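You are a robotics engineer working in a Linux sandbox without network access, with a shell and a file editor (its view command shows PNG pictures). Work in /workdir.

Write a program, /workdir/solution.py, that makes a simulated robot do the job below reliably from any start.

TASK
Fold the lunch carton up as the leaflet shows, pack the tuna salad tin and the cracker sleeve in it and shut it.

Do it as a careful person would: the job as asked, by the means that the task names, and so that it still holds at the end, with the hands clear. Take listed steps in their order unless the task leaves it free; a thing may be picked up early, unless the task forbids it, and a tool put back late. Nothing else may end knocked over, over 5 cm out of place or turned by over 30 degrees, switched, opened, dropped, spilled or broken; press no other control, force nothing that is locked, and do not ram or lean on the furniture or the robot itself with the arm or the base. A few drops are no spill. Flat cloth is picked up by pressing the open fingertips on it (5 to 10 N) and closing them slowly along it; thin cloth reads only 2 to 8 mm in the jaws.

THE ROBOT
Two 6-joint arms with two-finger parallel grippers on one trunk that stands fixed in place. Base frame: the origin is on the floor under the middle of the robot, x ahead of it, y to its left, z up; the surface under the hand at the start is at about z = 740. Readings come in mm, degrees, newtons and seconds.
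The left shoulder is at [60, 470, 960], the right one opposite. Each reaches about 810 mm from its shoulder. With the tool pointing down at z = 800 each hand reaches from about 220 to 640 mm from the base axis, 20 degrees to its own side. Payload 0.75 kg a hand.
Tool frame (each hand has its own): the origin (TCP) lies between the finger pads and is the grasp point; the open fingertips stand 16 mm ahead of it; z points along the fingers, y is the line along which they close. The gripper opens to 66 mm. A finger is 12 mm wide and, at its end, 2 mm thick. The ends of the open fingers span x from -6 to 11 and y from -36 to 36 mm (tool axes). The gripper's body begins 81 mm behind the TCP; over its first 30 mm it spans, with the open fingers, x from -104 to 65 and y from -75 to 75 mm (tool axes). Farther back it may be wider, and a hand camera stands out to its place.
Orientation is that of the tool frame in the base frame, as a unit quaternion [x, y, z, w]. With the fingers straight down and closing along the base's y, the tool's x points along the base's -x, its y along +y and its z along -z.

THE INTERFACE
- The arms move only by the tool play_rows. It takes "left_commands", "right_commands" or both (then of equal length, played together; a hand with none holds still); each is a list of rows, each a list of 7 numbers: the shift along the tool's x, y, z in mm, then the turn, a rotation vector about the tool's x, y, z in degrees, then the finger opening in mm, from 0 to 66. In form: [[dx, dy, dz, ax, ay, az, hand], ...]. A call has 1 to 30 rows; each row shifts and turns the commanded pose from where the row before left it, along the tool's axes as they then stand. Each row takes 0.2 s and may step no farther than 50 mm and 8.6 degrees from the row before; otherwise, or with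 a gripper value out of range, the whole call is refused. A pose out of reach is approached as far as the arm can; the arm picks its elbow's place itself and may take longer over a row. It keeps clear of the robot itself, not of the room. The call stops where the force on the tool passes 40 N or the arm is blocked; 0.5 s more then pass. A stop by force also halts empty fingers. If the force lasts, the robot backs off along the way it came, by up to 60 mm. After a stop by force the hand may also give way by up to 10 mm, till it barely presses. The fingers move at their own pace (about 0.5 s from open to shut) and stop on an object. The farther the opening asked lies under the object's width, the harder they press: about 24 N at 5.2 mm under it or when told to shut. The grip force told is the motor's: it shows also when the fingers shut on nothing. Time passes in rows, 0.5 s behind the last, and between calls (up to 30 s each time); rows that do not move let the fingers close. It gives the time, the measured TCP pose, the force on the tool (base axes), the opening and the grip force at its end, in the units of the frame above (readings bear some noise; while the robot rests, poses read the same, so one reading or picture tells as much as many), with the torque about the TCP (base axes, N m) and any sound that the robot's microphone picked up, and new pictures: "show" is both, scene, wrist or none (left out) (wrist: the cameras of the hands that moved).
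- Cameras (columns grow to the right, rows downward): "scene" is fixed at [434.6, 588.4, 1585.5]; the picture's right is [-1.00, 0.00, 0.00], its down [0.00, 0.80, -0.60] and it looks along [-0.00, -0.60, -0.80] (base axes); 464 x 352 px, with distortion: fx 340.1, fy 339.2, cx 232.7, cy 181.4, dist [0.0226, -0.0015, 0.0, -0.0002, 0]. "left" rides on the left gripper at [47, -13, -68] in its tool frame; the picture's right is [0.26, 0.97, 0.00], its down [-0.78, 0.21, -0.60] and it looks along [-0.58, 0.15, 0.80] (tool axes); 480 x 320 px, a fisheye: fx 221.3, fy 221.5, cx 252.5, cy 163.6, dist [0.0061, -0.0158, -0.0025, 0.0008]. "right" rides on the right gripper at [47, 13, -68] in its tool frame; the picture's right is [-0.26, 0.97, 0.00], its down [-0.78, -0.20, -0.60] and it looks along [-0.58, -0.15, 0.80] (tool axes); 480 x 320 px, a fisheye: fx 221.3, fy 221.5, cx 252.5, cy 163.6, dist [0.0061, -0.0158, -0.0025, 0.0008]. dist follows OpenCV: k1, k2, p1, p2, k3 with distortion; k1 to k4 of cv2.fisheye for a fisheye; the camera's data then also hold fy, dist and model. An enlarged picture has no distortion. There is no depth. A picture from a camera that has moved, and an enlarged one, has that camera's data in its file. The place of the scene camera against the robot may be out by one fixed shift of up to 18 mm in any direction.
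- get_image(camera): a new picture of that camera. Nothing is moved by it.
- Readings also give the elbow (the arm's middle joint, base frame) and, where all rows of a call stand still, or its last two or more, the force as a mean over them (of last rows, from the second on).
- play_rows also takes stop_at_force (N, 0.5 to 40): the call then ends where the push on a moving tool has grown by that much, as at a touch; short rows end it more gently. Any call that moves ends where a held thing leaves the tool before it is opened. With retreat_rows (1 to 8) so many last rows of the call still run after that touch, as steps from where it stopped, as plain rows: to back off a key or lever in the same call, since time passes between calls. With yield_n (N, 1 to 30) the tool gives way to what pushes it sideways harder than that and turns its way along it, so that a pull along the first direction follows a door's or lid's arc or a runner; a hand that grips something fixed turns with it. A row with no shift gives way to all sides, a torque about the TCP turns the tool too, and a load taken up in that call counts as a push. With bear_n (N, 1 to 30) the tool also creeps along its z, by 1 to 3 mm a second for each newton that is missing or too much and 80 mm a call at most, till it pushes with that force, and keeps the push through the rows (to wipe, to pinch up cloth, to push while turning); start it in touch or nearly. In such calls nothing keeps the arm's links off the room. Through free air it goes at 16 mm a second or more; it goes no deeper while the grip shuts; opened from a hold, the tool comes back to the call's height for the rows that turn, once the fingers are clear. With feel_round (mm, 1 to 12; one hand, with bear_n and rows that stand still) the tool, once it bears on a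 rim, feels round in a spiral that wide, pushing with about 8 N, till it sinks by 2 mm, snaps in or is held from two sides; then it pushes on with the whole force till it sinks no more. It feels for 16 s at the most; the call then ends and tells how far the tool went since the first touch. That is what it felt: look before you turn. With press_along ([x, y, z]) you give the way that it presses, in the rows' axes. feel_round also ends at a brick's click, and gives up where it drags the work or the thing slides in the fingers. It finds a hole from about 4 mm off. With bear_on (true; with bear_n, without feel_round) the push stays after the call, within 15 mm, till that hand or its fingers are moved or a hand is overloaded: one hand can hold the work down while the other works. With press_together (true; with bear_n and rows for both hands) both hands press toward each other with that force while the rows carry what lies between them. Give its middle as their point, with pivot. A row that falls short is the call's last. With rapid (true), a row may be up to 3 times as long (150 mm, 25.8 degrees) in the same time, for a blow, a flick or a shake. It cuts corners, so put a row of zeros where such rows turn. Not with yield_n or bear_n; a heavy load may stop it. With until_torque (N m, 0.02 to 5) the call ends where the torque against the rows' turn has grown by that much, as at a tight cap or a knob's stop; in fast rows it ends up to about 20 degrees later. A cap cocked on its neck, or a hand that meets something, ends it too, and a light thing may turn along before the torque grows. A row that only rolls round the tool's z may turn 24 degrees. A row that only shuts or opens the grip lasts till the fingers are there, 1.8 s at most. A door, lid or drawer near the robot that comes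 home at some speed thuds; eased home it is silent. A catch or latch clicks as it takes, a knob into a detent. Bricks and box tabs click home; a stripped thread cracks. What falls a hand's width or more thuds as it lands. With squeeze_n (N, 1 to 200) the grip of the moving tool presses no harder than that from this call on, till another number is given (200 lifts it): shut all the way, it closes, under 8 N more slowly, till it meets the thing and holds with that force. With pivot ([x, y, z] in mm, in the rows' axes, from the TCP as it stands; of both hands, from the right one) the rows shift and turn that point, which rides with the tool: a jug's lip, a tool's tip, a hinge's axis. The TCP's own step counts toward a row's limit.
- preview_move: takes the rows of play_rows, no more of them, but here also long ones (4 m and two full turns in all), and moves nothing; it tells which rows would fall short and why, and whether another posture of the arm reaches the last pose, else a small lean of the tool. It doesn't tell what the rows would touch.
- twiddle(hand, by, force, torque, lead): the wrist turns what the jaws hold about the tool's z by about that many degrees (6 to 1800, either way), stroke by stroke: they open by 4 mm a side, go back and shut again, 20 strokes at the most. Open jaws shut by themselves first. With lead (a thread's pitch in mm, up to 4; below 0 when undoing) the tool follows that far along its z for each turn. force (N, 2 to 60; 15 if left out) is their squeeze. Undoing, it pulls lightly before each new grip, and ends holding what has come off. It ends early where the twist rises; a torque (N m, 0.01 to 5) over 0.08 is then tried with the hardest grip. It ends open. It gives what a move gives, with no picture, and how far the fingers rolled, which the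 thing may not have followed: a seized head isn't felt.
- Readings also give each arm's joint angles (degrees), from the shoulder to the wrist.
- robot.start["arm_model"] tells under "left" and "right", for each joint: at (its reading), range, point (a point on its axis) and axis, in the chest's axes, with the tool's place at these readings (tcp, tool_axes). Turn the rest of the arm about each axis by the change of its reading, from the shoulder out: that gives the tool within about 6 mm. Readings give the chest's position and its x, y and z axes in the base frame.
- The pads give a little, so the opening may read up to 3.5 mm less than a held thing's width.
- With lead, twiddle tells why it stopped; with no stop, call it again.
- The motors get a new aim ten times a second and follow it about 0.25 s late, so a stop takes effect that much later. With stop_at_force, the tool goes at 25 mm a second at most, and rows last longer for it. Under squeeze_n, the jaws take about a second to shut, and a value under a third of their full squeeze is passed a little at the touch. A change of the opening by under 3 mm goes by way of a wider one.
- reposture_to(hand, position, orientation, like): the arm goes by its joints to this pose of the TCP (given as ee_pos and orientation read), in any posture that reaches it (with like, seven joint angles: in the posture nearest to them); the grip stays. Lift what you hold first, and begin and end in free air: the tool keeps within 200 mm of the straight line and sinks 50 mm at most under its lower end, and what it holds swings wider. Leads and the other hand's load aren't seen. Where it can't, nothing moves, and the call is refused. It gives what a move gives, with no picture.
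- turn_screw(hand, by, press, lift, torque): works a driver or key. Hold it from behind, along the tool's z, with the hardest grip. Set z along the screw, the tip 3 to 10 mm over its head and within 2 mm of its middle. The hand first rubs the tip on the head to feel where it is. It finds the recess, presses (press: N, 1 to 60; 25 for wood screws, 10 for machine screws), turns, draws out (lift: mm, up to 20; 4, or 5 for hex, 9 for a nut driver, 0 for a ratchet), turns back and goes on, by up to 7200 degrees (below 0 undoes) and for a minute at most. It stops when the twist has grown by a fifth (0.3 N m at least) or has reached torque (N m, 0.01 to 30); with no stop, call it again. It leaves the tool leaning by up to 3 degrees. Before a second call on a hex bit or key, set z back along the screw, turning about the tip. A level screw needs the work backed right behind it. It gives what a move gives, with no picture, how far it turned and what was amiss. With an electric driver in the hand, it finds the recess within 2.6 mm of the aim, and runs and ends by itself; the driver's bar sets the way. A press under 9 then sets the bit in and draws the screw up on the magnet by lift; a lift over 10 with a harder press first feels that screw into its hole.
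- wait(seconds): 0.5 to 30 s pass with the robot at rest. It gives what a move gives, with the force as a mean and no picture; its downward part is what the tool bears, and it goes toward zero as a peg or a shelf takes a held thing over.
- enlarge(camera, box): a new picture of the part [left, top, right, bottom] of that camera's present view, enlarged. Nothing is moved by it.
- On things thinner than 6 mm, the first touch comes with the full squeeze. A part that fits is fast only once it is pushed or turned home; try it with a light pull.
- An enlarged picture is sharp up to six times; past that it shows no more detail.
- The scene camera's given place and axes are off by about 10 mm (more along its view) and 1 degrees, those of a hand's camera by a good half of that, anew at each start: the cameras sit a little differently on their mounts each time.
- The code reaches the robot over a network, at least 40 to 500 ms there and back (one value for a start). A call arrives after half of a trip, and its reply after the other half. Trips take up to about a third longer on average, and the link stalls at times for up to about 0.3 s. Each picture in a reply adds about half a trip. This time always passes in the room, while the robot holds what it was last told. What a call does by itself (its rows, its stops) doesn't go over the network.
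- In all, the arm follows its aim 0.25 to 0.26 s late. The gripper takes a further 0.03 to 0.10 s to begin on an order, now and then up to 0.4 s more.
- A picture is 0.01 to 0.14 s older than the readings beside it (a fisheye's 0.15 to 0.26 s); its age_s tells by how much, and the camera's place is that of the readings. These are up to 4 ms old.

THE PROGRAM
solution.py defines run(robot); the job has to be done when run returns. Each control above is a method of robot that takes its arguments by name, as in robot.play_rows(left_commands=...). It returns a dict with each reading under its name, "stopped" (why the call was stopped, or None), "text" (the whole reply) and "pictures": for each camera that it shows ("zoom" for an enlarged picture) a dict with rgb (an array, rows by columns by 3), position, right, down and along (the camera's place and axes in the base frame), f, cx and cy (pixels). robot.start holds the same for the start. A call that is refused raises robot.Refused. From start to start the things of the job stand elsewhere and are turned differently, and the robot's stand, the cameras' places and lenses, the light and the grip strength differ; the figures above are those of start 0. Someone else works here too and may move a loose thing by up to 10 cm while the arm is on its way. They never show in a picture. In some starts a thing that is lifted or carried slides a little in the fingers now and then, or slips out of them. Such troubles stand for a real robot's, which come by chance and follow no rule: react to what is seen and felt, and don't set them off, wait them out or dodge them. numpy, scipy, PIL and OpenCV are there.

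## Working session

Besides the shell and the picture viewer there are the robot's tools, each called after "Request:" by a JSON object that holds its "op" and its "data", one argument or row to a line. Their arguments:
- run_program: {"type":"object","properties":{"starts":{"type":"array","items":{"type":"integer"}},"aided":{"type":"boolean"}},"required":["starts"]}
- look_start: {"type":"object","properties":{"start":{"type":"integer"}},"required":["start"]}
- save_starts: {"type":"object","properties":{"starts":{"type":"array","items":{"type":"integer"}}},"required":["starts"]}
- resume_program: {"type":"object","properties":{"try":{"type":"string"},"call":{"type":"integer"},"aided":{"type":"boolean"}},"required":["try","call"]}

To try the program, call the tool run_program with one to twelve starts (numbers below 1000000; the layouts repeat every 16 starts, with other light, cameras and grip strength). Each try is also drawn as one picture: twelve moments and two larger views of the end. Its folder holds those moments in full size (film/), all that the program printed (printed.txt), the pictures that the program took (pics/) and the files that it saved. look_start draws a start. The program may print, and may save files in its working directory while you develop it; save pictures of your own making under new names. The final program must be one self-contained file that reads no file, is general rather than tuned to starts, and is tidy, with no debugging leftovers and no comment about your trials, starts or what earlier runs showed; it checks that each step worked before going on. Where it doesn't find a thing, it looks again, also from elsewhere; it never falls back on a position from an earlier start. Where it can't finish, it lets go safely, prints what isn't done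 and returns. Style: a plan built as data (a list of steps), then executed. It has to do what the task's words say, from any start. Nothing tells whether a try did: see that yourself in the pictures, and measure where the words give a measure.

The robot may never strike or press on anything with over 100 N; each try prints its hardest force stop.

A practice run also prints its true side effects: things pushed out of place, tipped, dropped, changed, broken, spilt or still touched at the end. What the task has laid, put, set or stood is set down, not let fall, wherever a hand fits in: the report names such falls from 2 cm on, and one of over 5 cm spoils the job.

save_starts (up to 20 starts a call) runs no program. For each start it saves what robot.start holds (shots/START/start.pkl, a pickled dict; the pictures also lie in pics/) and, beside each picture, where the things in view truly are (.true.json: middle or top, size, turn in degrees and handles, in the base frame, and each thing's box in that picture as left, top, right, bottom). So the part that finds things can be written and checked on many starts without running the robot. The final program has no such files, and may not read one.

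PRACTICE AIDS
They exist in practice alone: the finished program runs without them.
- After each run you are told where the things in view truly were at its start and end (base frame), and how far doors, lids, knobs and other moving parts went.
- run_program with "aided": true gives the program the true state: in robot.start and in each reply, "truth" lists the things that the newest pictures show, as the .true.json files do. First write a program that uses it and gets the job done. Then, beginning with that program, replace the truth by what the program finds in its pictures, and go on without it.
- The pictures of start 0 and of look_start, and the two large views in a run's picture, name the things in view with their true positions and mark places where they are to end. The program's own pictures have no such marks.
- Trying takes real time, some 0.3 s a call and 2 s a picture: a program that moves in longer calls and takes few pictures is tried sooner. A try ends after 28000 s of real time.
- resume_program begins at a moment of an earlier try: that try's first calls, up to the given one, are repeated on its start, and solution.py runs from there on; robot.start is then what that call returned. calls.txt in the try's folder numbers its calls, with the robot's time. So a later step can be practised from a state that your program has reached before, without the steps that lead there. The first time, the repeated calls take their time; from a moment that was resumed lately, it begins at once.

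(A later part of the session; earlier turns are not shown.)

```bash
cd /workdir && cat src/e_steps.py
```

```text
# ------------------------------------------------------------ the workplace

class Hinge:
    """A crease: a point on it, the panel's way when flat and when square, and the way along it to the hand."""

    def __init__(self, point, flat, square, side, facing=1):
        self.point, self.flat, self.square, self.side, self.facing = point, flat, square, side, facing

    def out(self, angle):
        return np.cos(np.radians(angle)) * self.flat + np.sin(np.radians(angle)) * self.square

    def at(self, angle, radius, inward=0.0):
        return self.point + radius * self.out(angle) + inward * self.out(angle + 90)

    def next_crease(self, angle, radius):
        """The parallel crease at the panel's far end."""
        return Hinge(self.at(angle, radius), self.out(angle), self.out(angle + 90), self.side, self.facing)

    def side_crease(self, angle, radius, facing=1):
        """The crease up the panel's side."""
        return Hinge(self.at(angle, radius), self.side, self.out(angle + 90), self.out(angle), facing)

    def pose(self, point, plane, lean, gap, finger=0, push=(0, 0, 0)):
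        """Jaws parallel to a panel at angle plane; their middle, or the tip of finger -1 or 1, at the point."""
        c, s = np.cos(np.radians(lean)), np.sin(np.radians(lean))
        z = -c * self.out(plane) - s * self.side
        x = self.facing * (c * self.side - s * self.out(plane))
        return Pose(point - finger * gap / 2 * self.out(plane + 90), np.c_[x, np.cross(z, x), z], gap, push)


class Job(Arms):
    """The arms at work on the carton: where things are, looking, and which hand holds what."""

    def __init__(self, robot):
        super().__init__(robot, World())
        self.holds = {}
        self.middle = 0.0

    @property
    def heading(self):
        return self.world.state[PLACE][2]

    def fold(self, name):
        return self.world.state[FOLDS][NAMES.index(name)]

    def at(self, u, v, z, hand="left"):
        """A point of the carton's frame, with v counted toward the given hand."""
        axes, origin = carton_frame(self.world.state)
        return origin + axes @ [u, v * SIGN[hand], z]

    def ahead(self):
        return turn(Z, self.heading)[:, 0]

    def aside(self, hand):
        return turn(Z, self.heading)[:, 1] * SIGN[hand]

    def spot(self, hand, point, azimuth, tilt, roll, gap):
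        """A pose in the carton's frame, given for the left hand and mirrored for the right one."""
        return Pose(self.at(*point, hand), aim(self.heading + azimuth * SIGN[hand], tilt, roll * SIGN[hand]), gap)

    def wall(self, hand, name, v, facing=1):
        end = 1 if name == "back" else -1
        return Hinge(self.at(end * WALL_U, v, HALF_CARD, hand), end * self.ahead(), Z, self.aside(hand), facing)

    def side(self, hand, u, z=HALF_CARD, facing=1):
        return Hinge(self.at(u, SIDE_V, z, hand), self.aside(hand), Z, -self.ahead(), facing)

    def view(self, hand):
        self.wait(0.5)
        return View(hand, self.robot.get_image(camera=hand)["pictures"][hand], self.joints(hand))

    def scene_view(self):
        """The table in front of the robot as the fixed camera sees it with both arms out of the way."""
        self.travel({hand: Pose((330, 480 * SIGN[hand], 900), aim(0, 0), OPEN) for hand in HANDS})
        whole = View("scene", self.robot.start["pictures"]["scene"])
        corners = whole.pixels(([[x, y, TABLE] for x in (190, 650) for y in (-270, 320)] - whole.eye) @ whole.axes)
        box = np.clip([corners.min(0), corners.max(0)], 0, np.array(whole.clear.shape[::-1]) - 1)
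        return View("scene", self.robot.enlarge(camera="scene", box=box.ravel().tolist())["pictures"]["zoom"])

    def withdraw(self, *hands, v=135):
        """Takes hands to where they overlook the carton from their own side."""
        self.travel({hand: self.spot(hand, (-10, v, 190), -90, 14, 0, OPEN) for hand in hands})

    def look(self, **expected):
        """Measures the carton through both hands' cameras; the named creases may stand at any angle."""
        doubts = np.where(abs(self.world.state[FOLDS]) > 5, 4.0, 2.5) * (np.arange(len(NAMES)) > 0)
        for name, angle in expected.items():
            self.world.state[FOLDS][NAMES.index(name)], doubts[NAMES.index(name)] = angle, 45
        views = [self.view(hand) for hand in HANDS]
        for reach in (14, 110):
            state, agreement = self.world.locate(views, reach, doubts)
            if agreement > 0.5:
                self.world.state = state
                return
        raise Trouble("the carton isn't to be seen where it should be")

    def let_go(self, *hands, v=135):
        """Ends the holds of these hands and withdraws them."""
        for hand in hands:
            pose, hold = self.goal[hand].but(), self.holds.pop(hand, None)
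            if hold in ("front", "lid"):
                self.go(hand, pose)
                self.go(hand, pose.but(gap=40))
                self.go(hand, pose.back(80, 40))
            elif hold:
                self.go(hand, pose.but(15 * Z), pose.but(30 * Z).back(80))
        self.withdraw(*hands, v=v)

    def back_off(self):
        """After trouble: opens both hands and takes them back the way they point."""
        self.holds.clear()
        self.move({hand: [self.goal[hand].but(gap=max(self.gap[hand], 30))] for hand in HANDS}, squeeze_n=200)
        for hand in HANDS:
            with suppress(Trouble):
                self.go(hand, self.goal[hand].but(10 * Z).back(70), step=20)
        self.withdraw(*HANDS)

    def grip(self, hand, pose, *later):
        """Slides the open jaws over a card's edge and shuts them on it."""
        self.choose_wrist(hand, pose.back(80), pose, *later)
        self.go(hand, pose.back(80, 44))
        self.go(hand, pose.but(gap=44), step=20)
        self.settle(hand)
        self.go(hand, pose.but(gap=0))
        if not 1 < self.opening(hand) < 6:
            raise Trouble(f"the {hand} hand did not get hold of the card")

    def press(self, hand, pose, force):
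        """Holds the carton down with the fingertips."""
        self.choose_wrist(hand, pose.but(30 * Z).back(70), pose)
        self.go(hand, pose.but(30 * Z).back(70), pose.but(9 * Z))
        self.settle(hand)
        self.go(hand, pose, pose.but(push=-force / 3 * Z), pose.but(push=-force * Z), step=3)
        self.holds[hand] = "press"

    def front_pose(self, hand, angle, lean):
        wall = self.wall(hand, "front", 35)
        return wall.pose(wall.at(angle, 43), angle, lean, 0)

    def hold_front(self, hand, x, heading, lean=35, force=16):
        """Grips the front wall, slides the carton to x and the heading, and holds it down there."""
        def moved(pose):
            swing = turn(Z, heading - self.heading)
            return Pose([x, self.middle, TABLE] + swing @ (pose.tip - self.at(0, 0, 0)), swing @ pose.axes, 0)

        if self.holds.get(hand) != "front":
            if self.holds:
                self.let_go(*HANDS)
                self.look()
            upright = self.front_pose(hand, 88, lean)
            self.grip(hand, self.front_pose(hand, self.fold("front"), lean),
                      moved(upright), moved(self.front_pose(hand, 45, lean)).but(60 * Z))
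            self.holds[hand] = "front"
            self.go(hand, upright, step=5)
        pose = self.goal[hand]
        self.go(hand, pose.but(), moved(pose), moved(pose).but(push=-force * Z), step=10)
        self.world.state[PLACE] = x, self.middle, heading
        self.look()


# -------------------------------------------------------- finding the blank

# Points of the blank to look at, each with the hand's azimuth, tilt, roll and distance.
SURVEY = [((20, 20), -80, 20, 0, 210), ((60, 0), -110, 40, -40, 190), ((0, 60), -60, 50, -85, 160),
          ((-20, -40), -100, 20, -90, 140), ((120, 20), -35, 55, -20, 170), ((0, -70), -95, 55, 15, 150),
          ((40, 100), -120, 25, 50, 130), ((90, -20), -45, 15, 85, 150), ((-10, 0), -85, 50, 95, 170),
          ((20, 40), -110, 45, 150, 160), ((60, -30), -75, 55, 185, 180), ((30, 20), -20, 20, 160, 150)]


def find_blank(job):
    """Finds the flat blank, and uses it as a target to learn where hands and cameras truly are."""
    views = [job.scene_view()]
    job.world.state = job.world.locate(views, 130, np.zeros(len(NAMES)))[0]
    for hand in HANDS:
        for (x, y), azimuth, tilt, roll, distance in SURVEY:
            point = 390 + x, job.at(x, 0, 0)[1] + y * SIGN[hand], TABLE
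            pose = Pose(point, aim(azimuth * SIGN[hand], tilt, roll * SIGN[hand]), OPEN).back(distance)
            with suppress(Trouble):
                job.choose_wrist(hand, pose)
                job.go(hand, pose)
                views.append(job.view(hand))
        job.withdraw(hand)
    cameras = [view.camera for view in job.world.calibrate(views)]
    if min(map(cameras.count, HANDS)) < len(SURVEY) / 2:
        job.world.state[:PLACE.start] = 0
        raise Trouble("the flat blank wasn't found")


def square_blank(job):
    """Drags the blank square to the robot, between the two things that are to be packed."""
    right, left = sorted(find_item(job, item, hand)[1] for item, hand in zip((TIN, SLEEVE), HANDS))
    job.middle = np.clip(min(max(10, right + 280), (left + right) / 2), 0, 40)
    job.withdraw(*HANDS)
    job.look()
    target = np.array([382, job.middle, 0])

    def touching(lift, force):
        return {hand: [Pose(job.at(10, 112, 4.5 + lift, hand), aim(-90 * SIGN[hand], 35), 0,
                            -force * Z)] for hand in HANDS}

    for _ in range(5):
        start = job.world.state[PLACE].copy()
        if (abs(start - target) < [12, 15, 5]).all():
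            return
        for hand, path in touching(0, 0).items():
            job.choose_wrist(hand, *path)
        job.move(touching(15, 0))
        job.move(touching(0, 0), step=4)
        for share in np.linspace(0, 1.15, 6):
            job.world.state[PLACE] = start + share * (target - start)
            job.move(touching(0, 6), step=8)
        job.move(touching(30, 0), step=10)
        job.withdraw(*HANDS)
        job.look()
    raise Trouble("the blank won't slide")


# --------------------------------------------------------- folding the tray
# Card keeps only a good half of a fold, so each crease is bent far beyond square.

def scoop_front(job, hand):
    """Presses a fingertip against the flat front wall's cut edge and lifts the wall by friction."""
    wall, hold, lean = job.wall(hand, "front", 30), job.goal[OTHER[hand]], 47

    def tip(angle, radius):
        return wall.pose(wall.at(angle, radius), 80 + 0.6 * angle, lean, OPEN, -1)

    def braced(poses, step):
        job.move({hand: poses, OTHER[hand]: [hold.but(push=hold.push - p.push * [0.8, 0.8, 0]) for p in poses]}, step)

    start = tip(0, 69).but(3 * Z)
    job.choose_wrist(hand, start.but(70 * Z), *(tip(angle, 62) for angle in (0, 25, 50, 75)))
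    job.go(hand, start.but(70 * Z), start.but(12 * Z))
    job.settle(hand)
    job.go(hand, start, start.but(push=-5 * Z), step=3)
    height = 3 + job.miss(hand)[2]

    def lifting(angle, lift):
        return tip(angle, 62).but(height * wall.out(90 + 0.6 * angle),
                                  push=lift * wall.out(angle + 90) - 12 * wall.out(angle))

    braced(3 * [lifting(0, -3)], 6)
    braced([lifting(angle, 4) for angle in range(5, 76, 10)], 8)
    braced([tip(45, 87), tip(45, 87).back(70)], 15)


def raise_front(job):
    hand = "left" if job.middle < 20 else "right"
    job.press(OTHER[hand], job.spot(OTHER[hand], (30, 0, 5), -120, 45, -30, 0), 22)
    job.look()
    for _ in range(4):
        if job.fold("front") < 16:
            scoop_front(job, hand)
            job.withdraw(hand)
            job.look(front=30)
    wall, start = job.wall(hand, "front", 22), job.fold("front")
    if start < 16:
        raise Trouble("the front wall stays flat")

    def pushing(angle, force=0):
        point = wall.at(angle, 62, -HALF_CARD) - 14 * wall.out(max(80, angle))
        return wall.pose(point, 80, 40, OPEN, -1, force * wall.out(angle + 90))

    job.choose_wrist(hand, pushing(start), pushing(157))
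    job.go(hand, pushing(start).but(10 * wall.flat + 40 * Z))
    job.go(hand, pushing(start).but(10 * wall.flat), pushing(start), step=12)
    job.go(hand, *(pushing(angle, 3) for angle in np.linspace(start + 10, 157, 10)), step=10)
    job.wait(20)
    job.go(hand, *(pushing(angle) for angle in np.linspace(140, 70, 5)), pushing(70).back(60), step=15)
    job.let_go(*HANDS)


def raise_back(job):
    """Tips the blank up by its front wall, puts a finger under the lid and sweeps it over."""
    job.hold_front("right", 370, 20, lean=50, force=0)
    wall, hold, aside = job.wall("left", "back", 42), job.goal["right"], job.aside("left")

    def under(angle, radius=179, tilt=58):
        axes = aim(job.heading - 85, tilt, -90)
        return Pose(wall.at(angle, radius, np.interp(angle, [10, 90, 135], [-18, -8, -4])) - 33 * axes[:, 1], axes, OPEN)

    start = max(10, job.fold("back") - 8)
    sweep = [under(angle) for angle in np.linspace(start, 130, 12)]
    sweep += [under(138, 179, 25), under(140, 110, 25), under(142, 52, 25)]
    job.choose_wrist("left", sweep[0].but(60 * aside + 50 * Z), *sweep[::2])
    job.go("left", sweep[0].but(70 * aside + 90 * Z), sweep[0].but(60 * aside))
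    if start == 10:
        job.go("right", job.front_pose("right", 46, 50).but(35 * Z), step=8)
    job.go("left", sweep[0], step=15)
    job.go("right", hold, step=8)
    job.let_go("right")
    job.press("right", job.spot("right", (10, 136, 5), -90, 45, 0, 0), 22)
    job.go("left", *sweep, step=16)
    job.go("left", under(150, 52, 25), under(160, 52, 25).but(push=-3 * Z), step=3)
    job.wait(25)
    job.go("left", under(140, 52, 25), under(135, 179, 25), under(125), under(100), under(75), step=20)
    job.go("left", under(75).but(120 * aside))
    job.let_go(*HANDS)


def fold_front_ear(job, hand):
    """Sweeps the ear round with one finger and pinches it flat against its wall."""
    job.hold_front(OTHER[hand], 390, 0)
    ear = job.wall(hand, "front", EAR_V).side_crease(job.fold("front"), 38, -1)

    def sweeping(angle, force=0):
        point, slant = ear.at(angle, np.interp(angle, [100, 170], [26, 23]), -HALF_CARD), \
            np.interp(angle, [0, 90, 170], [26, 22, 3])
        gap = np.clip((point - ear.point) @ ear.out(90 - slant) + 3, 0, OPEN)
        return ear.pose(point, -slant, 23, gap, 1, force * ear.out(angle + 90))

    start = sweeping(-33)
    job.choose_wrist(hand, start.but(50 * ear.flat + 50 * Z), *(sweeping(angle) for angle in range(0, 181, 30)))
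    job.go(hand, start.but(50 * ear.flat + 60 * Z), start.but(40 * ear.flat + 10 * Z), start, step=25)
    job.go(hand, *(sweeping(angle, np.interp(angle, [90, 150], [2, 0])) for angle in range(0, 177, 16)), step=7)
    job.go(hand, sweeping(176).but(gap=0))
    job.go(hand, sweeping(130), sweeping(100).but(gap=50))
    job.go(hand, sweeping(100).but(50 * ear.flat + 20 * Z, 50))
< truncated lines 321-329 >
...ear=5):
        axes = aim(job.heading + np.interp(angle, [0, 90], [-100, -58]) * SIGN[hand], 48)
        return Pose(ear.at(angle, 30, -clear), axes, 0, force * ear.out(angle + 90))

    start, sweep = pushing(-12, clear=16), [pushing(angle, 1) for angle in np.linspace(-12, 145, 11)]
    job.choose_wrist(hand, start.back(60), *sweep[::2])
    job.go(hand, start.but(70 * ear.flat + 70 * Z), start.but(40 * ear.flat + 10 * Z), start, step=25)
    job.go(hand, *sweep, step=8)
    job.go(hand, *(pushing(angle) for angle in np.linspace(130, 75, 4)), step=10)
    job.go(hand, pushing(75).back(70))


def raise_side(job, hand):
    """Lifts the carton by its front wall, sets it down on a finger under the outer wall and folds that up."""
    holder = OTHER[hand]
    job.hold_front(holder, 405, 8 * SIGN[hand])
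    side, hold = job.side(hand, -15), job.goal[holder]
    lean = 82 if job.fold(holder + " outer") > 80 else 63

    def under(angle):
        return side.pose(side.at(angle, 51, -HALF_CARD), np.interp(angle, [31, 90], [25, 58]), 12, OPEN, -1)

    start = side.pose(side.at(0, 44, 55), 8, 12, OPEN, -1)
    job.choose_wrist(hand, start.back(100), start, *(under(angle) for angle in range(31, 91, 14)))
    job.go(hand, start.but(105 * side.flat + 78 * Z), start.but(105 * side.flat + 8 * Z))
    lifted = job.front_pose(holder, lean, 35)
    job.go(holder, hold.but(), lifted.but(88 * Z), step=10)
    job.go(hand, start.but(30 * side.flat), start, step=12)
    job.move({hand: [under(31)], holder: [lifted.but(45 * Z), hold.but(), hold]}, step=6)
    job.go(hand, *(under(angle) for angle in np.linspace(40, 88, 5)), step=10)
    job.go(hand, *(under(angle) for angle in np.linspace(75, 35, 4)), step=12)
    job.go(hand, under(35).back(100))


def roll_side(job, hand):
    """Straddles the side flap, rolls its inner wall over the ears and wipes it down toward the slot."""
    holder, first = OTHER[hand], job.fold(OTHER[hand] + " outer") < 80
    if holder not in job.holds:
        job.hold_front(holder, 405, 8 * SIGN[hand])

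    def rising(share):
        side = job.side(hand, -5, facing=-1)
        return side.pose(side.at(17 + 73 * share, 108 - 12 * share, -2), 40, 15, max(share - 0.2, 0) * 70, 1)

    def rolling(angle):
        top = job.side(hand, np.interp(angle, [90, 150], [-5, 0]), 64.5, -1)
        slant = np.interp(angle, [0, 90, 160, 180], [55, 42, 5, -8])
        radius = np.interp(angle, [0, 90, 155, 170, 180], [28, 37, 56, 55, 50])
        point = top.at(90 + angle, radius, -HALF_CARD) + 6.7 * top.out(90 + min(angle, 90))
        gap = (2 - (point - top.point) @ top.flat) / np.cos(np.radians(slant))
        return top.pose(point, 90 - slant, 15, max(gap, 56 if angle < 90 else 15.5), 1)

    def lid_pose(back, lid):
        crease = job.wall(holder, "back", 42, -1).next_crease(back, WALL_HEIGHT)
        return crease.pose(crease.at(lid, 62.5), lid, 45, 0, push=-2 * Z)

    aside, side = job.aside(hand), job.side(hand, -5, facing=-1)
    if job.fold(hand + " top") + job.fold(hand + " inner") < 60:
        entry = [rising(0).but(50 * aside + 110 * Z), rising(0).but(50 * aside + 4 * Z), rising(0)]
        lifting = [*map(rising, (0.2, 0.4, 0.6, 0.8, 1)), *map(rolling, range(10, 70, 11))]
        closing = [rolling(angle) for angle in range(70, 181, 10)]
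    else:
        lifting = [side.pose(side.at(angle, 30, -HALF_CARD), 10 + angle / 2, 15, OPEN, -1) for angle in (46, 60, 75, 90)]
        entry = [lifting[0].back(70).but(70 * Z), lifting[0].back(70), lifting[0]]
        closing = [rolling(angle) for angle in range(110, 181, 10)]
    job.choose_wrist(hand, *entry, *lifting, *closing)
    job.go(hand, *entry, step=25)
    if first:
        job.let_go(holder)
        job.look()
        job.grip(holder, lid_pose(job.fold("back"), job.fold("lid")), lid_pose(91, 8))
        job.holds[holder] = "lid"
        job.go(holder, lid_pose(85, 3), step=3)
    job.go(hand, *lifting, step=6)
    if first:
        job.go(holder, lid_pose(90, 7), step=3)
    job.go(hand, *closing, step=4)
    end = closing[-1]
    job.go(hand, end.but(15 * Z), step=3)
    job.go(hand, end.but(15 * Z, 0), squeeze_n=5)
    job.go(hand, end.but(-10 * Z, 0), step=2)
    job.go(hand, end.but(4 * Z, 0))
    job.go(hand, end.but(4 * Z, 20))
    job.go(hand, end.but(10 * Z, 40), squeeze_n=200)
    job.go(hand, end.but(67 * Z + 7 * job.ahead(), 40), end.but(72 * Z + 7 * job.ahead() + 60 * aside, 40))
    if first:
        job.go(holder, lid_pose(87, 2), step=4)
        job.let_go(*HANDS)


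def latch_side(job, hand):
    """Presses on the top of the double wall until its tab is in the slot."""
    if OTHER[hand] not in job.holds:
        job.hold_front(OTHER[hand], 400, 0)
    job.press(hand, job.spot(hand, (-3, 69, 66), -90, 56, 180, 0), 10)
    job.let_go(hand)


def place_tray(job):
    job.middle = 20
    job.hold_front("left", 356, 0, force=0)
    job.let_go(*HANDS)


# ------------------------------------------------------------------ packing

def sight_item(job, item, hand, height, middle, reach):
    """Place of the item as the hand's camera sees it now, or None."""
    view = job.view(hand)
    place, sure = item_lying(view, camera_of(view, job.world.state), item, height, middle, reach)
    return place if sure > 0.4 else None


def find_item(job, item, first):
    """Looks over one half of the table after the other; gives the item's x, y and heading."""
    for hand in (first, OTHER[first]):
        for x, y in ((340, 330), (420, 410), (270, 260), (430, 260)):
            pose = Pose((x, y * SIGN[hand], TABLE + 190), aim(-90 * SIGN[hand], 25, 180), OPEN)
            job.choose_wrist(hand, pose)
            job.go(hand, pose)
            place = sight_item(job, item, hand, TABLE, (400, 290 * SIGN[hand]), 230)
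            if place is not None:
                return place
        job.withdraw(hand)
    raise Trouble(f"the {item.name} isn't to be seen")


def pick_item(job, item, hand, place):
    """Grips the item across its width, looking again from just above it."""
    for _ in range(3):
        azimuth = (place[2] + 90 * SIGN[hand] + 90) % 180 - 90 - 90 * SIGN[hand]
        pose = Pose([*place[:2], TABLE + 9] + 14 * turn(Z, azimuth)[:, 0], aim(azimuth, 21, 180), OPEN)
        if np.linalg.norm(job.goal[hand].tip - pose.tip - 30 * Z) < 12:
            job.go(hand, pose.but(20 * Z))
            job.settle(hand)
            job.go(hand, pose, step=8)
            job.settle(hand)
            job.go(hand, pose.but(gap=0))
            if abs(job.opening(hand) - item.size[1]) < 5:
                return
            job.go(hand, pose, pose.but(60 * Z))
            break
        job.choose_wrist(hand, pose.but(80 * Z), pose)
        job.go(hand, pose.but(60 * Z), pose.but(30 * Z))
        place = sight_item(job, item, hand, TABLE, place, 60)
        if place is None:
            break
    raise Trouble(f"the {item.name} wasn't where it had been seen")


def pack_item(job, item, first, v, lean, height):
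    place = find_item(job, item, first)
    hand = "left" if place[1] > job.at(0, 0, 0)[1] else "right"
    job.withdraw(OTHER[hand], v=260)
    pick_item(job, item, hand, place)
    down = Pose(job.at(15, v, height), turn(job.ahead(), lean) @ aim(job.heading, 21, 180), 0)
    over = down.but(85 * Z - 20 * job.ahead())
    job.go(hand, job.goal[hand].but(40 * Z))
    job.choose_wrist(hand, over.but(200 * job.aside(hand)), over, down)
    job.go(hand, over.but(200 * job.aside(hand)), over, down.but(65 * Z))
    job.view(hand)
    if job.opening(hand) < item.size[1] - 8:
        raise Trouble(f"the {item.name} slipped out of the fingers")
    job.settle(hand)
    job.go(hand, down.but(12 * Z), step=15)
    job.settle(hand)
    job.go(hand, down, step=4)
    job.go(hand, down.but(gap=item.size[1] + 4))
    job.go(hand, down.back(110, item.size[1] + 4), step=15)
    place = sight_item(job, item, hand, TABLE + 2 * HALF_CARD, job.at(0, v, 0), 30)


# ----------------------------------------------------------------- shutting

def hold_ridge(job, hand):
    if job.holds.get(hand) != "press":
        if job.holds:
            job.let_go(*HANDS)
            job.look()
        job.press(hand, job.spot(hand, (-13, 71, 68), -90, 52, 180, 44), 18)
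        job.look()


def lid_crease(job, hand, v, back):
    return job.wall(hand, "back", v).next_crease(back, WALL_HEIGHT)


def fold_wing(job, hand):
    """Turns the wing in by its edge, then pinches it flat against the lid."""
    hold_ridge(job, OTHER[hand])
    wing = lid_crease(job, hand, WING_V, job.fold("back")).side_crease(job.fold("lid"), 52)
    if job.fold(hand + " wing") < 40:
        arc = [wing.pose(wing.at(angle, 22), angle, 45, 0) for angle in np.linspace(job.fold(hand + " wing"), 110, 12)]
        rest = wing.pose(wing.at(60, 22), 60, 45, 0)
        job.grip(hand, *arc)
        job.go(hand, *arc, step=5)
        job.go(hand, arc[-3], rest, step=5)
        job.go(hand, rest.but(gap=30))
        job.go(hand, rest.back(70, 30))

    def pinching(depth, gap, force=0):
        return wing.pose(wing.at(180, depth), 0, 20, gap, push=-force * wing.flat)

    job.choose_wrist(hand, pinching(-70, OPEN), pinching(44, 0))
    job.go(hand, pinching(-80, OPEN), pinching(-40, OPEN), step=25)
    job.go(hand, pinching(32, OPEN, 2), step=6)
    job.go(hand, pinching(36, 56, 1), pinching(39, 46, 1), pinching(42, 30, 1), pinching(44, 15, 1), step=3)
    job.go(hand, *4 * [pinching(44, 0)])
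    job.go(hand, pinching(38, 40), pinching(25, OPEN), pinching(-70, OPEN), step=15)


def fold_tuck(job):
    hold_ridge(job, "right")
    tuck = lid_crease(job, "left", -5, job.fold("back")).next_crease(job.fold("lid"), LID_LENGTH)

    def holding(angle):
        return tuck.pose(tuck.at(angle, 20), angle, 42, 0)

    arc = [holding(angle) for angle in np.linspace(job.fold("tuck"), 100, 10)]
    job.choose_wrist("left", arc[0].back(80), *arc)
    job.go("left", arc[0].back(80, 44).but(100 * tuck.side))
    job.grip("left", *arc)
    job.go("left", *arc, step=5)
    job.go("left", holding(75), holding(55), step=5)
    job.go("left", holding(55).but(gap=30))
    job.go("left", holding(55).back(70, 30))


def shut_lid(job):
    """Takes lid and tuck flap in the fork of the jaws, steers the flap in behind the front wall and presses."""
    job.let_go(*job.holds)
    job.look()
    job.press("right", job.spot("right", (-20, 79.5, 66), -90, 44, -90, 0), 20)
    job.look()
    gap, back = 46, job.fold("back")

    def tuck_crease(ajar, back):
        return lid_crease(job, "left", -20, back).next_crease(180 - ajar - back, LID_LENGTH)

    def forking(ajar, tucked, slant, force, back=91, seat=2):
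        tuck = tuck_crease(ajar, back)
        return tuck.pose(tuck.at(tucked, 42, -HALF_CARD), ajar - 90 + slant, 25, gap, 1,
                         force * tuck.square - seat * tuck.flat)

    def pressing(ajar, force):
        tuck = tuck_crease(ajar, 91)
        return tuck.pose(tuck.at(0, -42, -HALF_CARD), 2 * ajar - 90, 25, gap, -1, force * tuck.square)

    ajar = 180 - back - job.fold("lid")
    slant = 0.6 * (68 - ajar)
    start = forking(ajar, job.fold("tuck") - 10, slant, 0, back, 0)
    swing = [forking(a, np.interp(a, [55, 85], [115, 104]), 0.7 * (67 - a), np.interp(a, [55, 75], [1, 2]))
             for a in range(82, 27, -6) if a < ajar]
    job.choose_wrist("left", start.but(25 * Z), *swing[::3])
    job.go("left", start.but(25 * Z + 90 * job.aside("left")), start.but(20 * Z), start)
    job.go("left", *(forking(ajar, tucked, slant, 0, back) for tucked in (70, 85, 100)), step=4)
    job.go("left", *swing, *(pressing(a, 1) for a in (24, 18, 12)), step=3)
    job.let_go("right", v=240)
    job.go("left", pressing(6, 2), pressing(0, 3), step=2)
    job.wait(25)
    job.go("left", pressing(0, 0).but(gap=60))
    job.go("left", pressing(0, 0).but(70 * Z, 60), step=10)


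# ----------------------------------------------------------------- the plan

# A step names what it does, how, and the range of angles in which it has to leave certain creases.
Step = namedtuple("Step", "name action arguments creases")
EARS_OUT = {end: {f"{hand} {end} ear": (-45, 25) for hand in HANDS} for end in ("front", "back")}

PLAN = [
    Step("find the blank", find_blank, (), None),
    Step("square the blank", square_blank, (), None),
    Step("raise the front wall", raise_front, (), {"front": (80, 100), **EARS_OUT["front"]}),
    Step("raise the back wall", raise_back, (), {"back": (78, 98), **EARS_OUT["back"]}),
    *(step for hand in HANDS for step in (
        Step(f"fold the {hand} front ear in", fold_front_ear, (hand,), {f"{hand} front ear": (60, 125)}),
        Step(f"fold the {hand} back ear in", fold_back_ear, (hand,), {f"{hand} back ear": (48, 100)}))),
    *(step for hand in HANDS for step in (
        Step(f"raise the {hand} side wall", raise_side, (hand,), {f"{hand} outer": (27, 70), f"{hand} top": (-45, 45)}),
        Step(f"roll the {hand} inner wall in", roll_side, (hand,),
             {f"{hand} outer": (80, 100), f"{hand} top": (50, 110), f"{hand} inner": (70, 130)}),
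        Step(f"latch the {hand} tab", latch_side, (hand,), {}))),
    Step("place the tray", place_tray, (), {}),
    Step("pack the tuna salad tin", pack_item, (TIN, "left", -30, -15, 18), {}),
    Step("pack the cracker sleeve", pack_item, (SLEEVE, "right", 26, 0, 25), {}),
    *(Step(f"fold the {hand} lid wing", fold_wing, (hand,), {f"{hand} wing": (88, 106)}) for hand in HANDS[::-1]),
    Step("fold the tuck flap", fold_tuck, (), {"tuck": (35, 75)}),
    Step("shut the lid", shut_lid, (), {"lid": (84, 98), "tuck": (75, 105)}),
]


def carry_out(job, step):
    """Does a step and checks the carton afterwards."""
    step.action(job, *step.arguments)
    if step.creases is not None:
        job.withdraw(*(hand for hand in HANDS if hand not in job.holds))
        job.look(**{name: np.mean(limits) for name, limits in step.creases.items()})
        for name, (low, high) in step.creases.items():
            if not low <= job.fold(name) <= high:
                raise Trouble(f"the {name} crease stands at {job.fold(name):.0f} degrees")


def attempt(job, step):
    """Tries a step a few times, backing off and looking again after trouble; tells whether it got done."""
    for count in range(3):
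        try:
            if count and step.creases is not None:
                job.look(**{name: job.fold(name) for name in step.creases})
            carry_out(job, step)
            return True
        except (Trouble, job.robot.Refused) as trouble:
            print(f"Trying to {step.name}: {trouble}")
            with suppress(Trouble, job.robot.Refused):
                job.back_off()
    return False


def run(robot):
    job = Job(robot)
    for number, step in enumerate(PLAN):
        if not attempt(job, step):
            print("Not done:", "; ".join(left.name for left in PLAN[number:]))
            return
    print("The carton is folded, packed and shut.")
```

```bash
cd /workdir && cat src/a_geom.py src/b_carton.py && sed -n 318,332p src/e_steps.py
```

```text
import re
from collections import namedtuple
from contextlib import suppress

import cv2
import numpy as np
from scipy.optimize import minimize
from scipy.spatial.transform import Rotation

TABLE = 740.0
HANDS = ("left", "right")
SIGN = {"left": 1, "right": -1}
OTHER = {"left": "right", "right": "left"}
X, Y, Z = np.eye(3)


class Trouble(Exception):
    """A step could not be carried out."""


# ---------------------------------------------------------------- geometry

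def turn(axis, degrees):
    """Rotation matrix about a unit axis."""
    return cv2.Rodrigues(np.asarray(axis, float) * np.radians(degrees))[0]


def rotvec(matrix):
    """Rotation vector of a matrix, in degrees."""
    return Rotation.from_matrix(matrix).as_rotvec(degrees=True)


def unit(vector):
    return vector / (np.linalg.norm(vector, axis=-1, keepdims=True) + 1e-12)


def aim(azimuth, tilt, roll=0.0):
    """Tool axes with the fingers tilted from straight down toward an azimuth."""
    return turn(Z, azimuth) @ turn(Y, 180 - tilt) @ turn(Z, roll)


# -------------------------------------------------------------- kinematics

UPPER_ARM, FOREARM, HAND = np.array([59.55, 0.0, 300.0]), 300.0, 199.7
JOINT_RANGE = np.array([[-175, 175], [-104, 70], [2, 178], [-175, 175], [-105, 126], [-175, 175]])


def shoulder(hand):
    return np.array([60.0, 470.0 * SIGN[hand], 960.0])


def forward(hand, q):
    """TCP, tool axes, and a point and an axis for each joint."""
    base = turn(Z, q[0])
    elbow = shoulder(hand) + base @ turn(Y, q[1]) @ UPPER_ARM
    fore = base @ turn(Y, q[1] + q[2] - 90) @ turn(X, q[3])
    wrist = elbow + FOREARM * fore[:, 0]
    tool = fore @ turn(Y, q[4]) @ turn(X, q[5]) @ turn(Y, 90)
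    points = np.array([shoulder(hand), shoulder(hand), elbow, wrist, wrist, wrist])
    axes = np.array([Z, base[:, 1], base[:, 1], fore[:, 0], fore[:, 1], tool[:, 2]])
    return wrist + HAND * tool[:, 2], tool, points, axes


def inverse(hand, tcp, tool):
    """Joint angles for every roll of the forearm, and by how many degrees the tool then points astray."""
    d = tcp - HAND * tool[:, 2] - shoulder(hand)
    upper, far = np.linalg.norm(UPPER_ARM), np.linalg.norm(d)
    if far > upper + FOREARM - 2:
        raise Trouble(f"the {hand} hand can't reach {tcp.round()}")
    rise = np.arcsin(d[2] / far)
    at_shoulder = np.arccos((upper ** 2 + far ** 2 - FOREARM ** 2) / (2 * upper * far))
    at_wrist = np.arccos((FOREARM ** 2 + far ** 2 - upper ** 2) / (2 * FOREARM * far))
    swing = np.degrees(np.arctan2(d[1], d[0]))
    lift = np.degrees(np.arctan2(UPPER_ARM[2], UPPER_ARM[0]) - rise - at_shoulder)
    dip = np.degrees(at_wrist - rise)
    m = (turn(Z, swing) @ turn(Y, dip)).T @ tool @ turn(Y, -90)
    roll = np.radians(np.arange(-172, 173))[:, None]
    across, upward = np.cos(roll) * m[1] + np.sin(roll) * m[2], np.cos(roll) * m[2] - np.sin(roll) * m[1]
    bend = np.arctan2(-upward[:, :1], m[0, 0])
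    upward = np.sin(bend) * m[0] + np.cos(bend) * upward
    wrist = np.degrees(np.c_[roll, bend, np.arctan2(upward[:, 1], upward[:, 2])])
    return np.c_[np.tile([swing, lift, dip + 90 - lift], (len(roll), 1)), wrist], np.degrees(abs(across[:, 0]))


def pose_of(reply, hand):
    return (np.array(reply[hand + "_ee_pos"], float),
            Rotation.from_quat(reply[hand + "_orientation"]).as_matrix())


def joints_of(reply, hand):
    """The read joint angles, counted the same way round for both arms and refined by the read TCP."""
    q = np.array(reply[hand + "_joint angles"], float)[[0, 1, 3, 4, 5, 6]]
    q[[0, 3, 5]] *= -SIGN[hand]
    tcp, _, points, axes = forward(hand, q)
    q[:3] += np.degrees(np.linalg.lstsq(np.cross(axes[:3], tcp - points[:3]).T,
                                        pose_of(reply, hand)[0] - tcp, rcond=0.05)[0])
    return q


# ------------------------------------------------------------ carton model
# Carton frame: u toward the lid, v to the left, z up from the table, origin under the floor's middle.

HALF_CARD = 1.45
WALL_U, SIDE_V, EAR_V, WING_V, WALL_HEIGHT, LID_LENGTH = 48.9, 83.3, 80.0, 72.0, 63.5, 94.0


def carton_panels():
    """For each panel: parent, a point of its crease, the crease's axis and its flat outline."""
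    def both_sides(half):
        return half + [(u, -v) for u, v in reversed(half)]

    panels = {
        "floor": (None, (0, 0), Y, both_sides([(-48.9, 83.3), (48.9, 83.3)])),
        "front": ("floor", (-48.9, 0), Y, both_sides(
            [(-101, 3), (-105.5, 9), (-111.1, 10.5), (-111.1, 80), (-48.9, 80)])),
        "back": ("floor", (48.9, 0), -Y, both_sides([(48.9, 80), (112.4, 80)])),
        "lid": ("back", (112.4, 0), -Y, both_sides([(112.4, 72), (206.4, 72)])),
        "tuck": ("lid", (206.4, 0), -Y, both_sides(
            [(206.4, 67.5), (241, 67.4), (249.2, 65.7), (256.1, 61.1), (261, 54.3), (263.1, 46)])),
    }
    ear = [(52.3, 80), (52.5, 120), (56, 124.1), (94, 124.1), (108.4, 99), (109.8, 80)]
    for side, s in SIGN.items():
        flaps = {
            "front ear": ("front", 80, [(-u, v) for u, v in ear]),
            "back ear": ("back", 80, ear),
            "outer": ("floor", 83.3, [(-48.9, 83.3), (-49.6, 88), (-50.2, 146.4),
                                      (50.2, 146.4), (49.6, 88), (48.9, 83.3)]),
            "top": (side + " outer", 146.4, [(-46, 146.4), (-46, 153.1), (46, 153.1), (46, 146.4)]),
            "inner": (side + " top", 153.1, [(-46, 153.1), (-43.5, 212.3), (-11, 212.3), (-9, 217),
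                                             (9, 217), (11, 212.3), (43.5, 212.3), (46, 153.1)]),
            "wing": ("lid", 72, [(115, 72), (117, 84), (123.7, 97), (137, 112.1),
                                 (154.5, 125.2), (181, 125.2), (200, 72)]),
        }
        for name, (parent, crease, outline) in flaps.items():
            panels[side + " " + name] = (parent, (0, s * crease), s * X, [(u, s * v) for u, v in outline])
    return panels


PANELS = carton_panels()
NAMES = list(PANELS)
PARENT = [NAMES.index(p[0]) if p[0] else -1 for p in PANELS.values()]
CREASE_POINT = np.array([[*p[1], HALF_CARD] for p in PANELS.values()])
CREASE_AXIS = np.array([p[2] for p in PANELS.values()])


def blank_cells(flat):
    """Row and column of flat points in the half-millimetre map of the blank."""
    cell = np.clip(np.rint((np.asarray(flat)[..., :2] + [150, 250]) * 2), 0, 999).astype(np.int32)
    return cell[..., 1], cell[..., 0]


def blank_map():
    """Map of the flat blank that holds each panel's number plus one."""
    labels = np.zeros((1000, 1000), np.uint8)
    for k, panel in enumerate(PANELS.values()):
        cv2.fillPoly(labels, [np.stack(blank_cells(panel[3])[::-1], 1)], k + 1)
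    return labels


def carried_by():
    """Entry [k, j] tells whether folding crease j moves panel k."""
    table = np.eye(len(NAMES))
    for k, parent in enumerate(PARENT[1:], 1):
        table[k] += table[parent]
    return table


BLANK = blank_map()
CARRIED = carried_by()


def edge_samples():
    """Points along the panels' outlines: panel, flat place, tangent, outward normal, neighbour."""
    lines = []
    for k, panel in enumerate(PANELS.values()):
        outline = np.array(panel[3], np.float32)
        if cv2.contourArea(outline, True) < 0:
            outline = outline[::-1]
        lines += [(k, a, b, False) for a, b in zip(outline, np.roll(outline, -1, 0))]
    for s in (1, -1):
        lines += [(0, s * np.array([10.5, 74.3]), s * np.array([-10.5, 74.3]), True),
                  (0, s * np.array([-10.5, 79.1]), s * np.array([10.5, 79.1]), True)]
    samples = []
    for k, a, b, slot in lines:
        length, along = np.linalg.norm(b - a), unit(b - a)
        out = np.array([along[1], -along[0]])
        for s in np.linspace(2.5, length - 2.5, int(length / 4)) if length > 7 else ():
            point = a + s * along
            beside = -1 if slot else int(BLANK[blank_cells(point + 1.1 * out)]) - 1
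            samples.append((k, [*point, HALF_CARD], [*along, 0], [*out, 0], beside))
    return [np.array(column) for column in zip(*samples)]


EDGE_PANEL, EDGE_POINT, EDGE_ALONG, EDGE_OUT, EDGE_BESIDE = edge_samples()
EDGE_CREASE = np.where(EDGE_BESIDE < 0, 0, np.maximum(EDGE_PANEL, EDGE_BESIDE))


def panel_frames(angles, axes=np.eye(3), origin=np.zeros(3)):
    """Rotation and shift that take each panel from the flat blank to its folded place."""
    folds = Rotation.from_rotvec(CREASE_AXIS * np.radians(angles)[:, None]).as_matrix()
    rotations, shifts = [axes], [origin]
    for k, parent in enumerate(PARENT[1:], 1):
        rotations.append(rotations[parent] @ folds[k])
        shifts.append(shifts[parent] + (rotations[parent] - rotations[k]) @ CREASE_POINT[k])
    return np.array(rotations), np.array(shifts)


def hidden_by_card(points, owners, eye, rotations, shifts):
    """Whether a panel other than its owner lies between each point and the eye."""
    start = (points[None] - shifts[:, None]) @ rotations
    ray = unit(eye - points)[None] @ rotations
    far = (HALF_CARD - start[..., 2]) / np.where(abs(ray[..., 2]) < 1e-6, 1e-6, ray[..., 2])
    panel = np.arange(len(NAMES))[:, None]
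    hit = BLANK[blank_cells(start + far[..., None] * ray)] == panel + 1
    return (hit & (far > 1.0) & (panel != owners[None])).any(0)


def visible_edges(eye, folds, rotations, shifts):
    """Panel, place, tangent and outward normal of the edge points that the eye can see."""
    axes, fold = rotations[EDGE_PANEL], folds[EDGE_CREASE]
    point, along, out = (np.einsum("nij,nj->ni", axes, v) for v in (EDGE_POINT, EDGE_ALONG, EDGE_OUT))
    point += shifts[EDGE_PANEL]
    face = np.sign(((eye - point) * axes[..., 2]).sum(1, keepdims=True))
    point += HALF_CARD * face * (axes[..., 2] - np.clip(fold / 90, -1, 1)[:, None] * out)
    seen = (EDGE_BESIDE < 0) | (abs(fold) > 30)
    seen[seen] = ~hidden_by_card(point[seen], EDGE_PANEL[seen], eye, rotations, shifts)
    return EDGE_PANEL[seen], point[seen], along[seen], out[seen]
    job.go(hand, sweeping(176).but(gap=0))
    job.go(hand, sweeping(130), sweeping(100).but(gap=50))
    job.go(hand, sweeping(100).but(50 * ear.flat + 20 * Z, 50))


def fold_back_ear(job, hand):
    """Pushes the ear round with shut fingers."""
    if OTHER[hand] not in job.holds:
        job.hold_front(OTHER[hand], 390, 0)
    ear = job.wall(hand, "back", EAR_V).side_crease(job.fold("back") + 4, 38)

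    def pushing(angle, force=0, clear=5):
        axes = aim(job.heading + np.interp(angle, [0, 90], [-100, -58]) * SIGN[hand], 48)
        return Pose(ear.at(angle, 30, -clear), axes, 0, force * ear.out(angle + 90))
```

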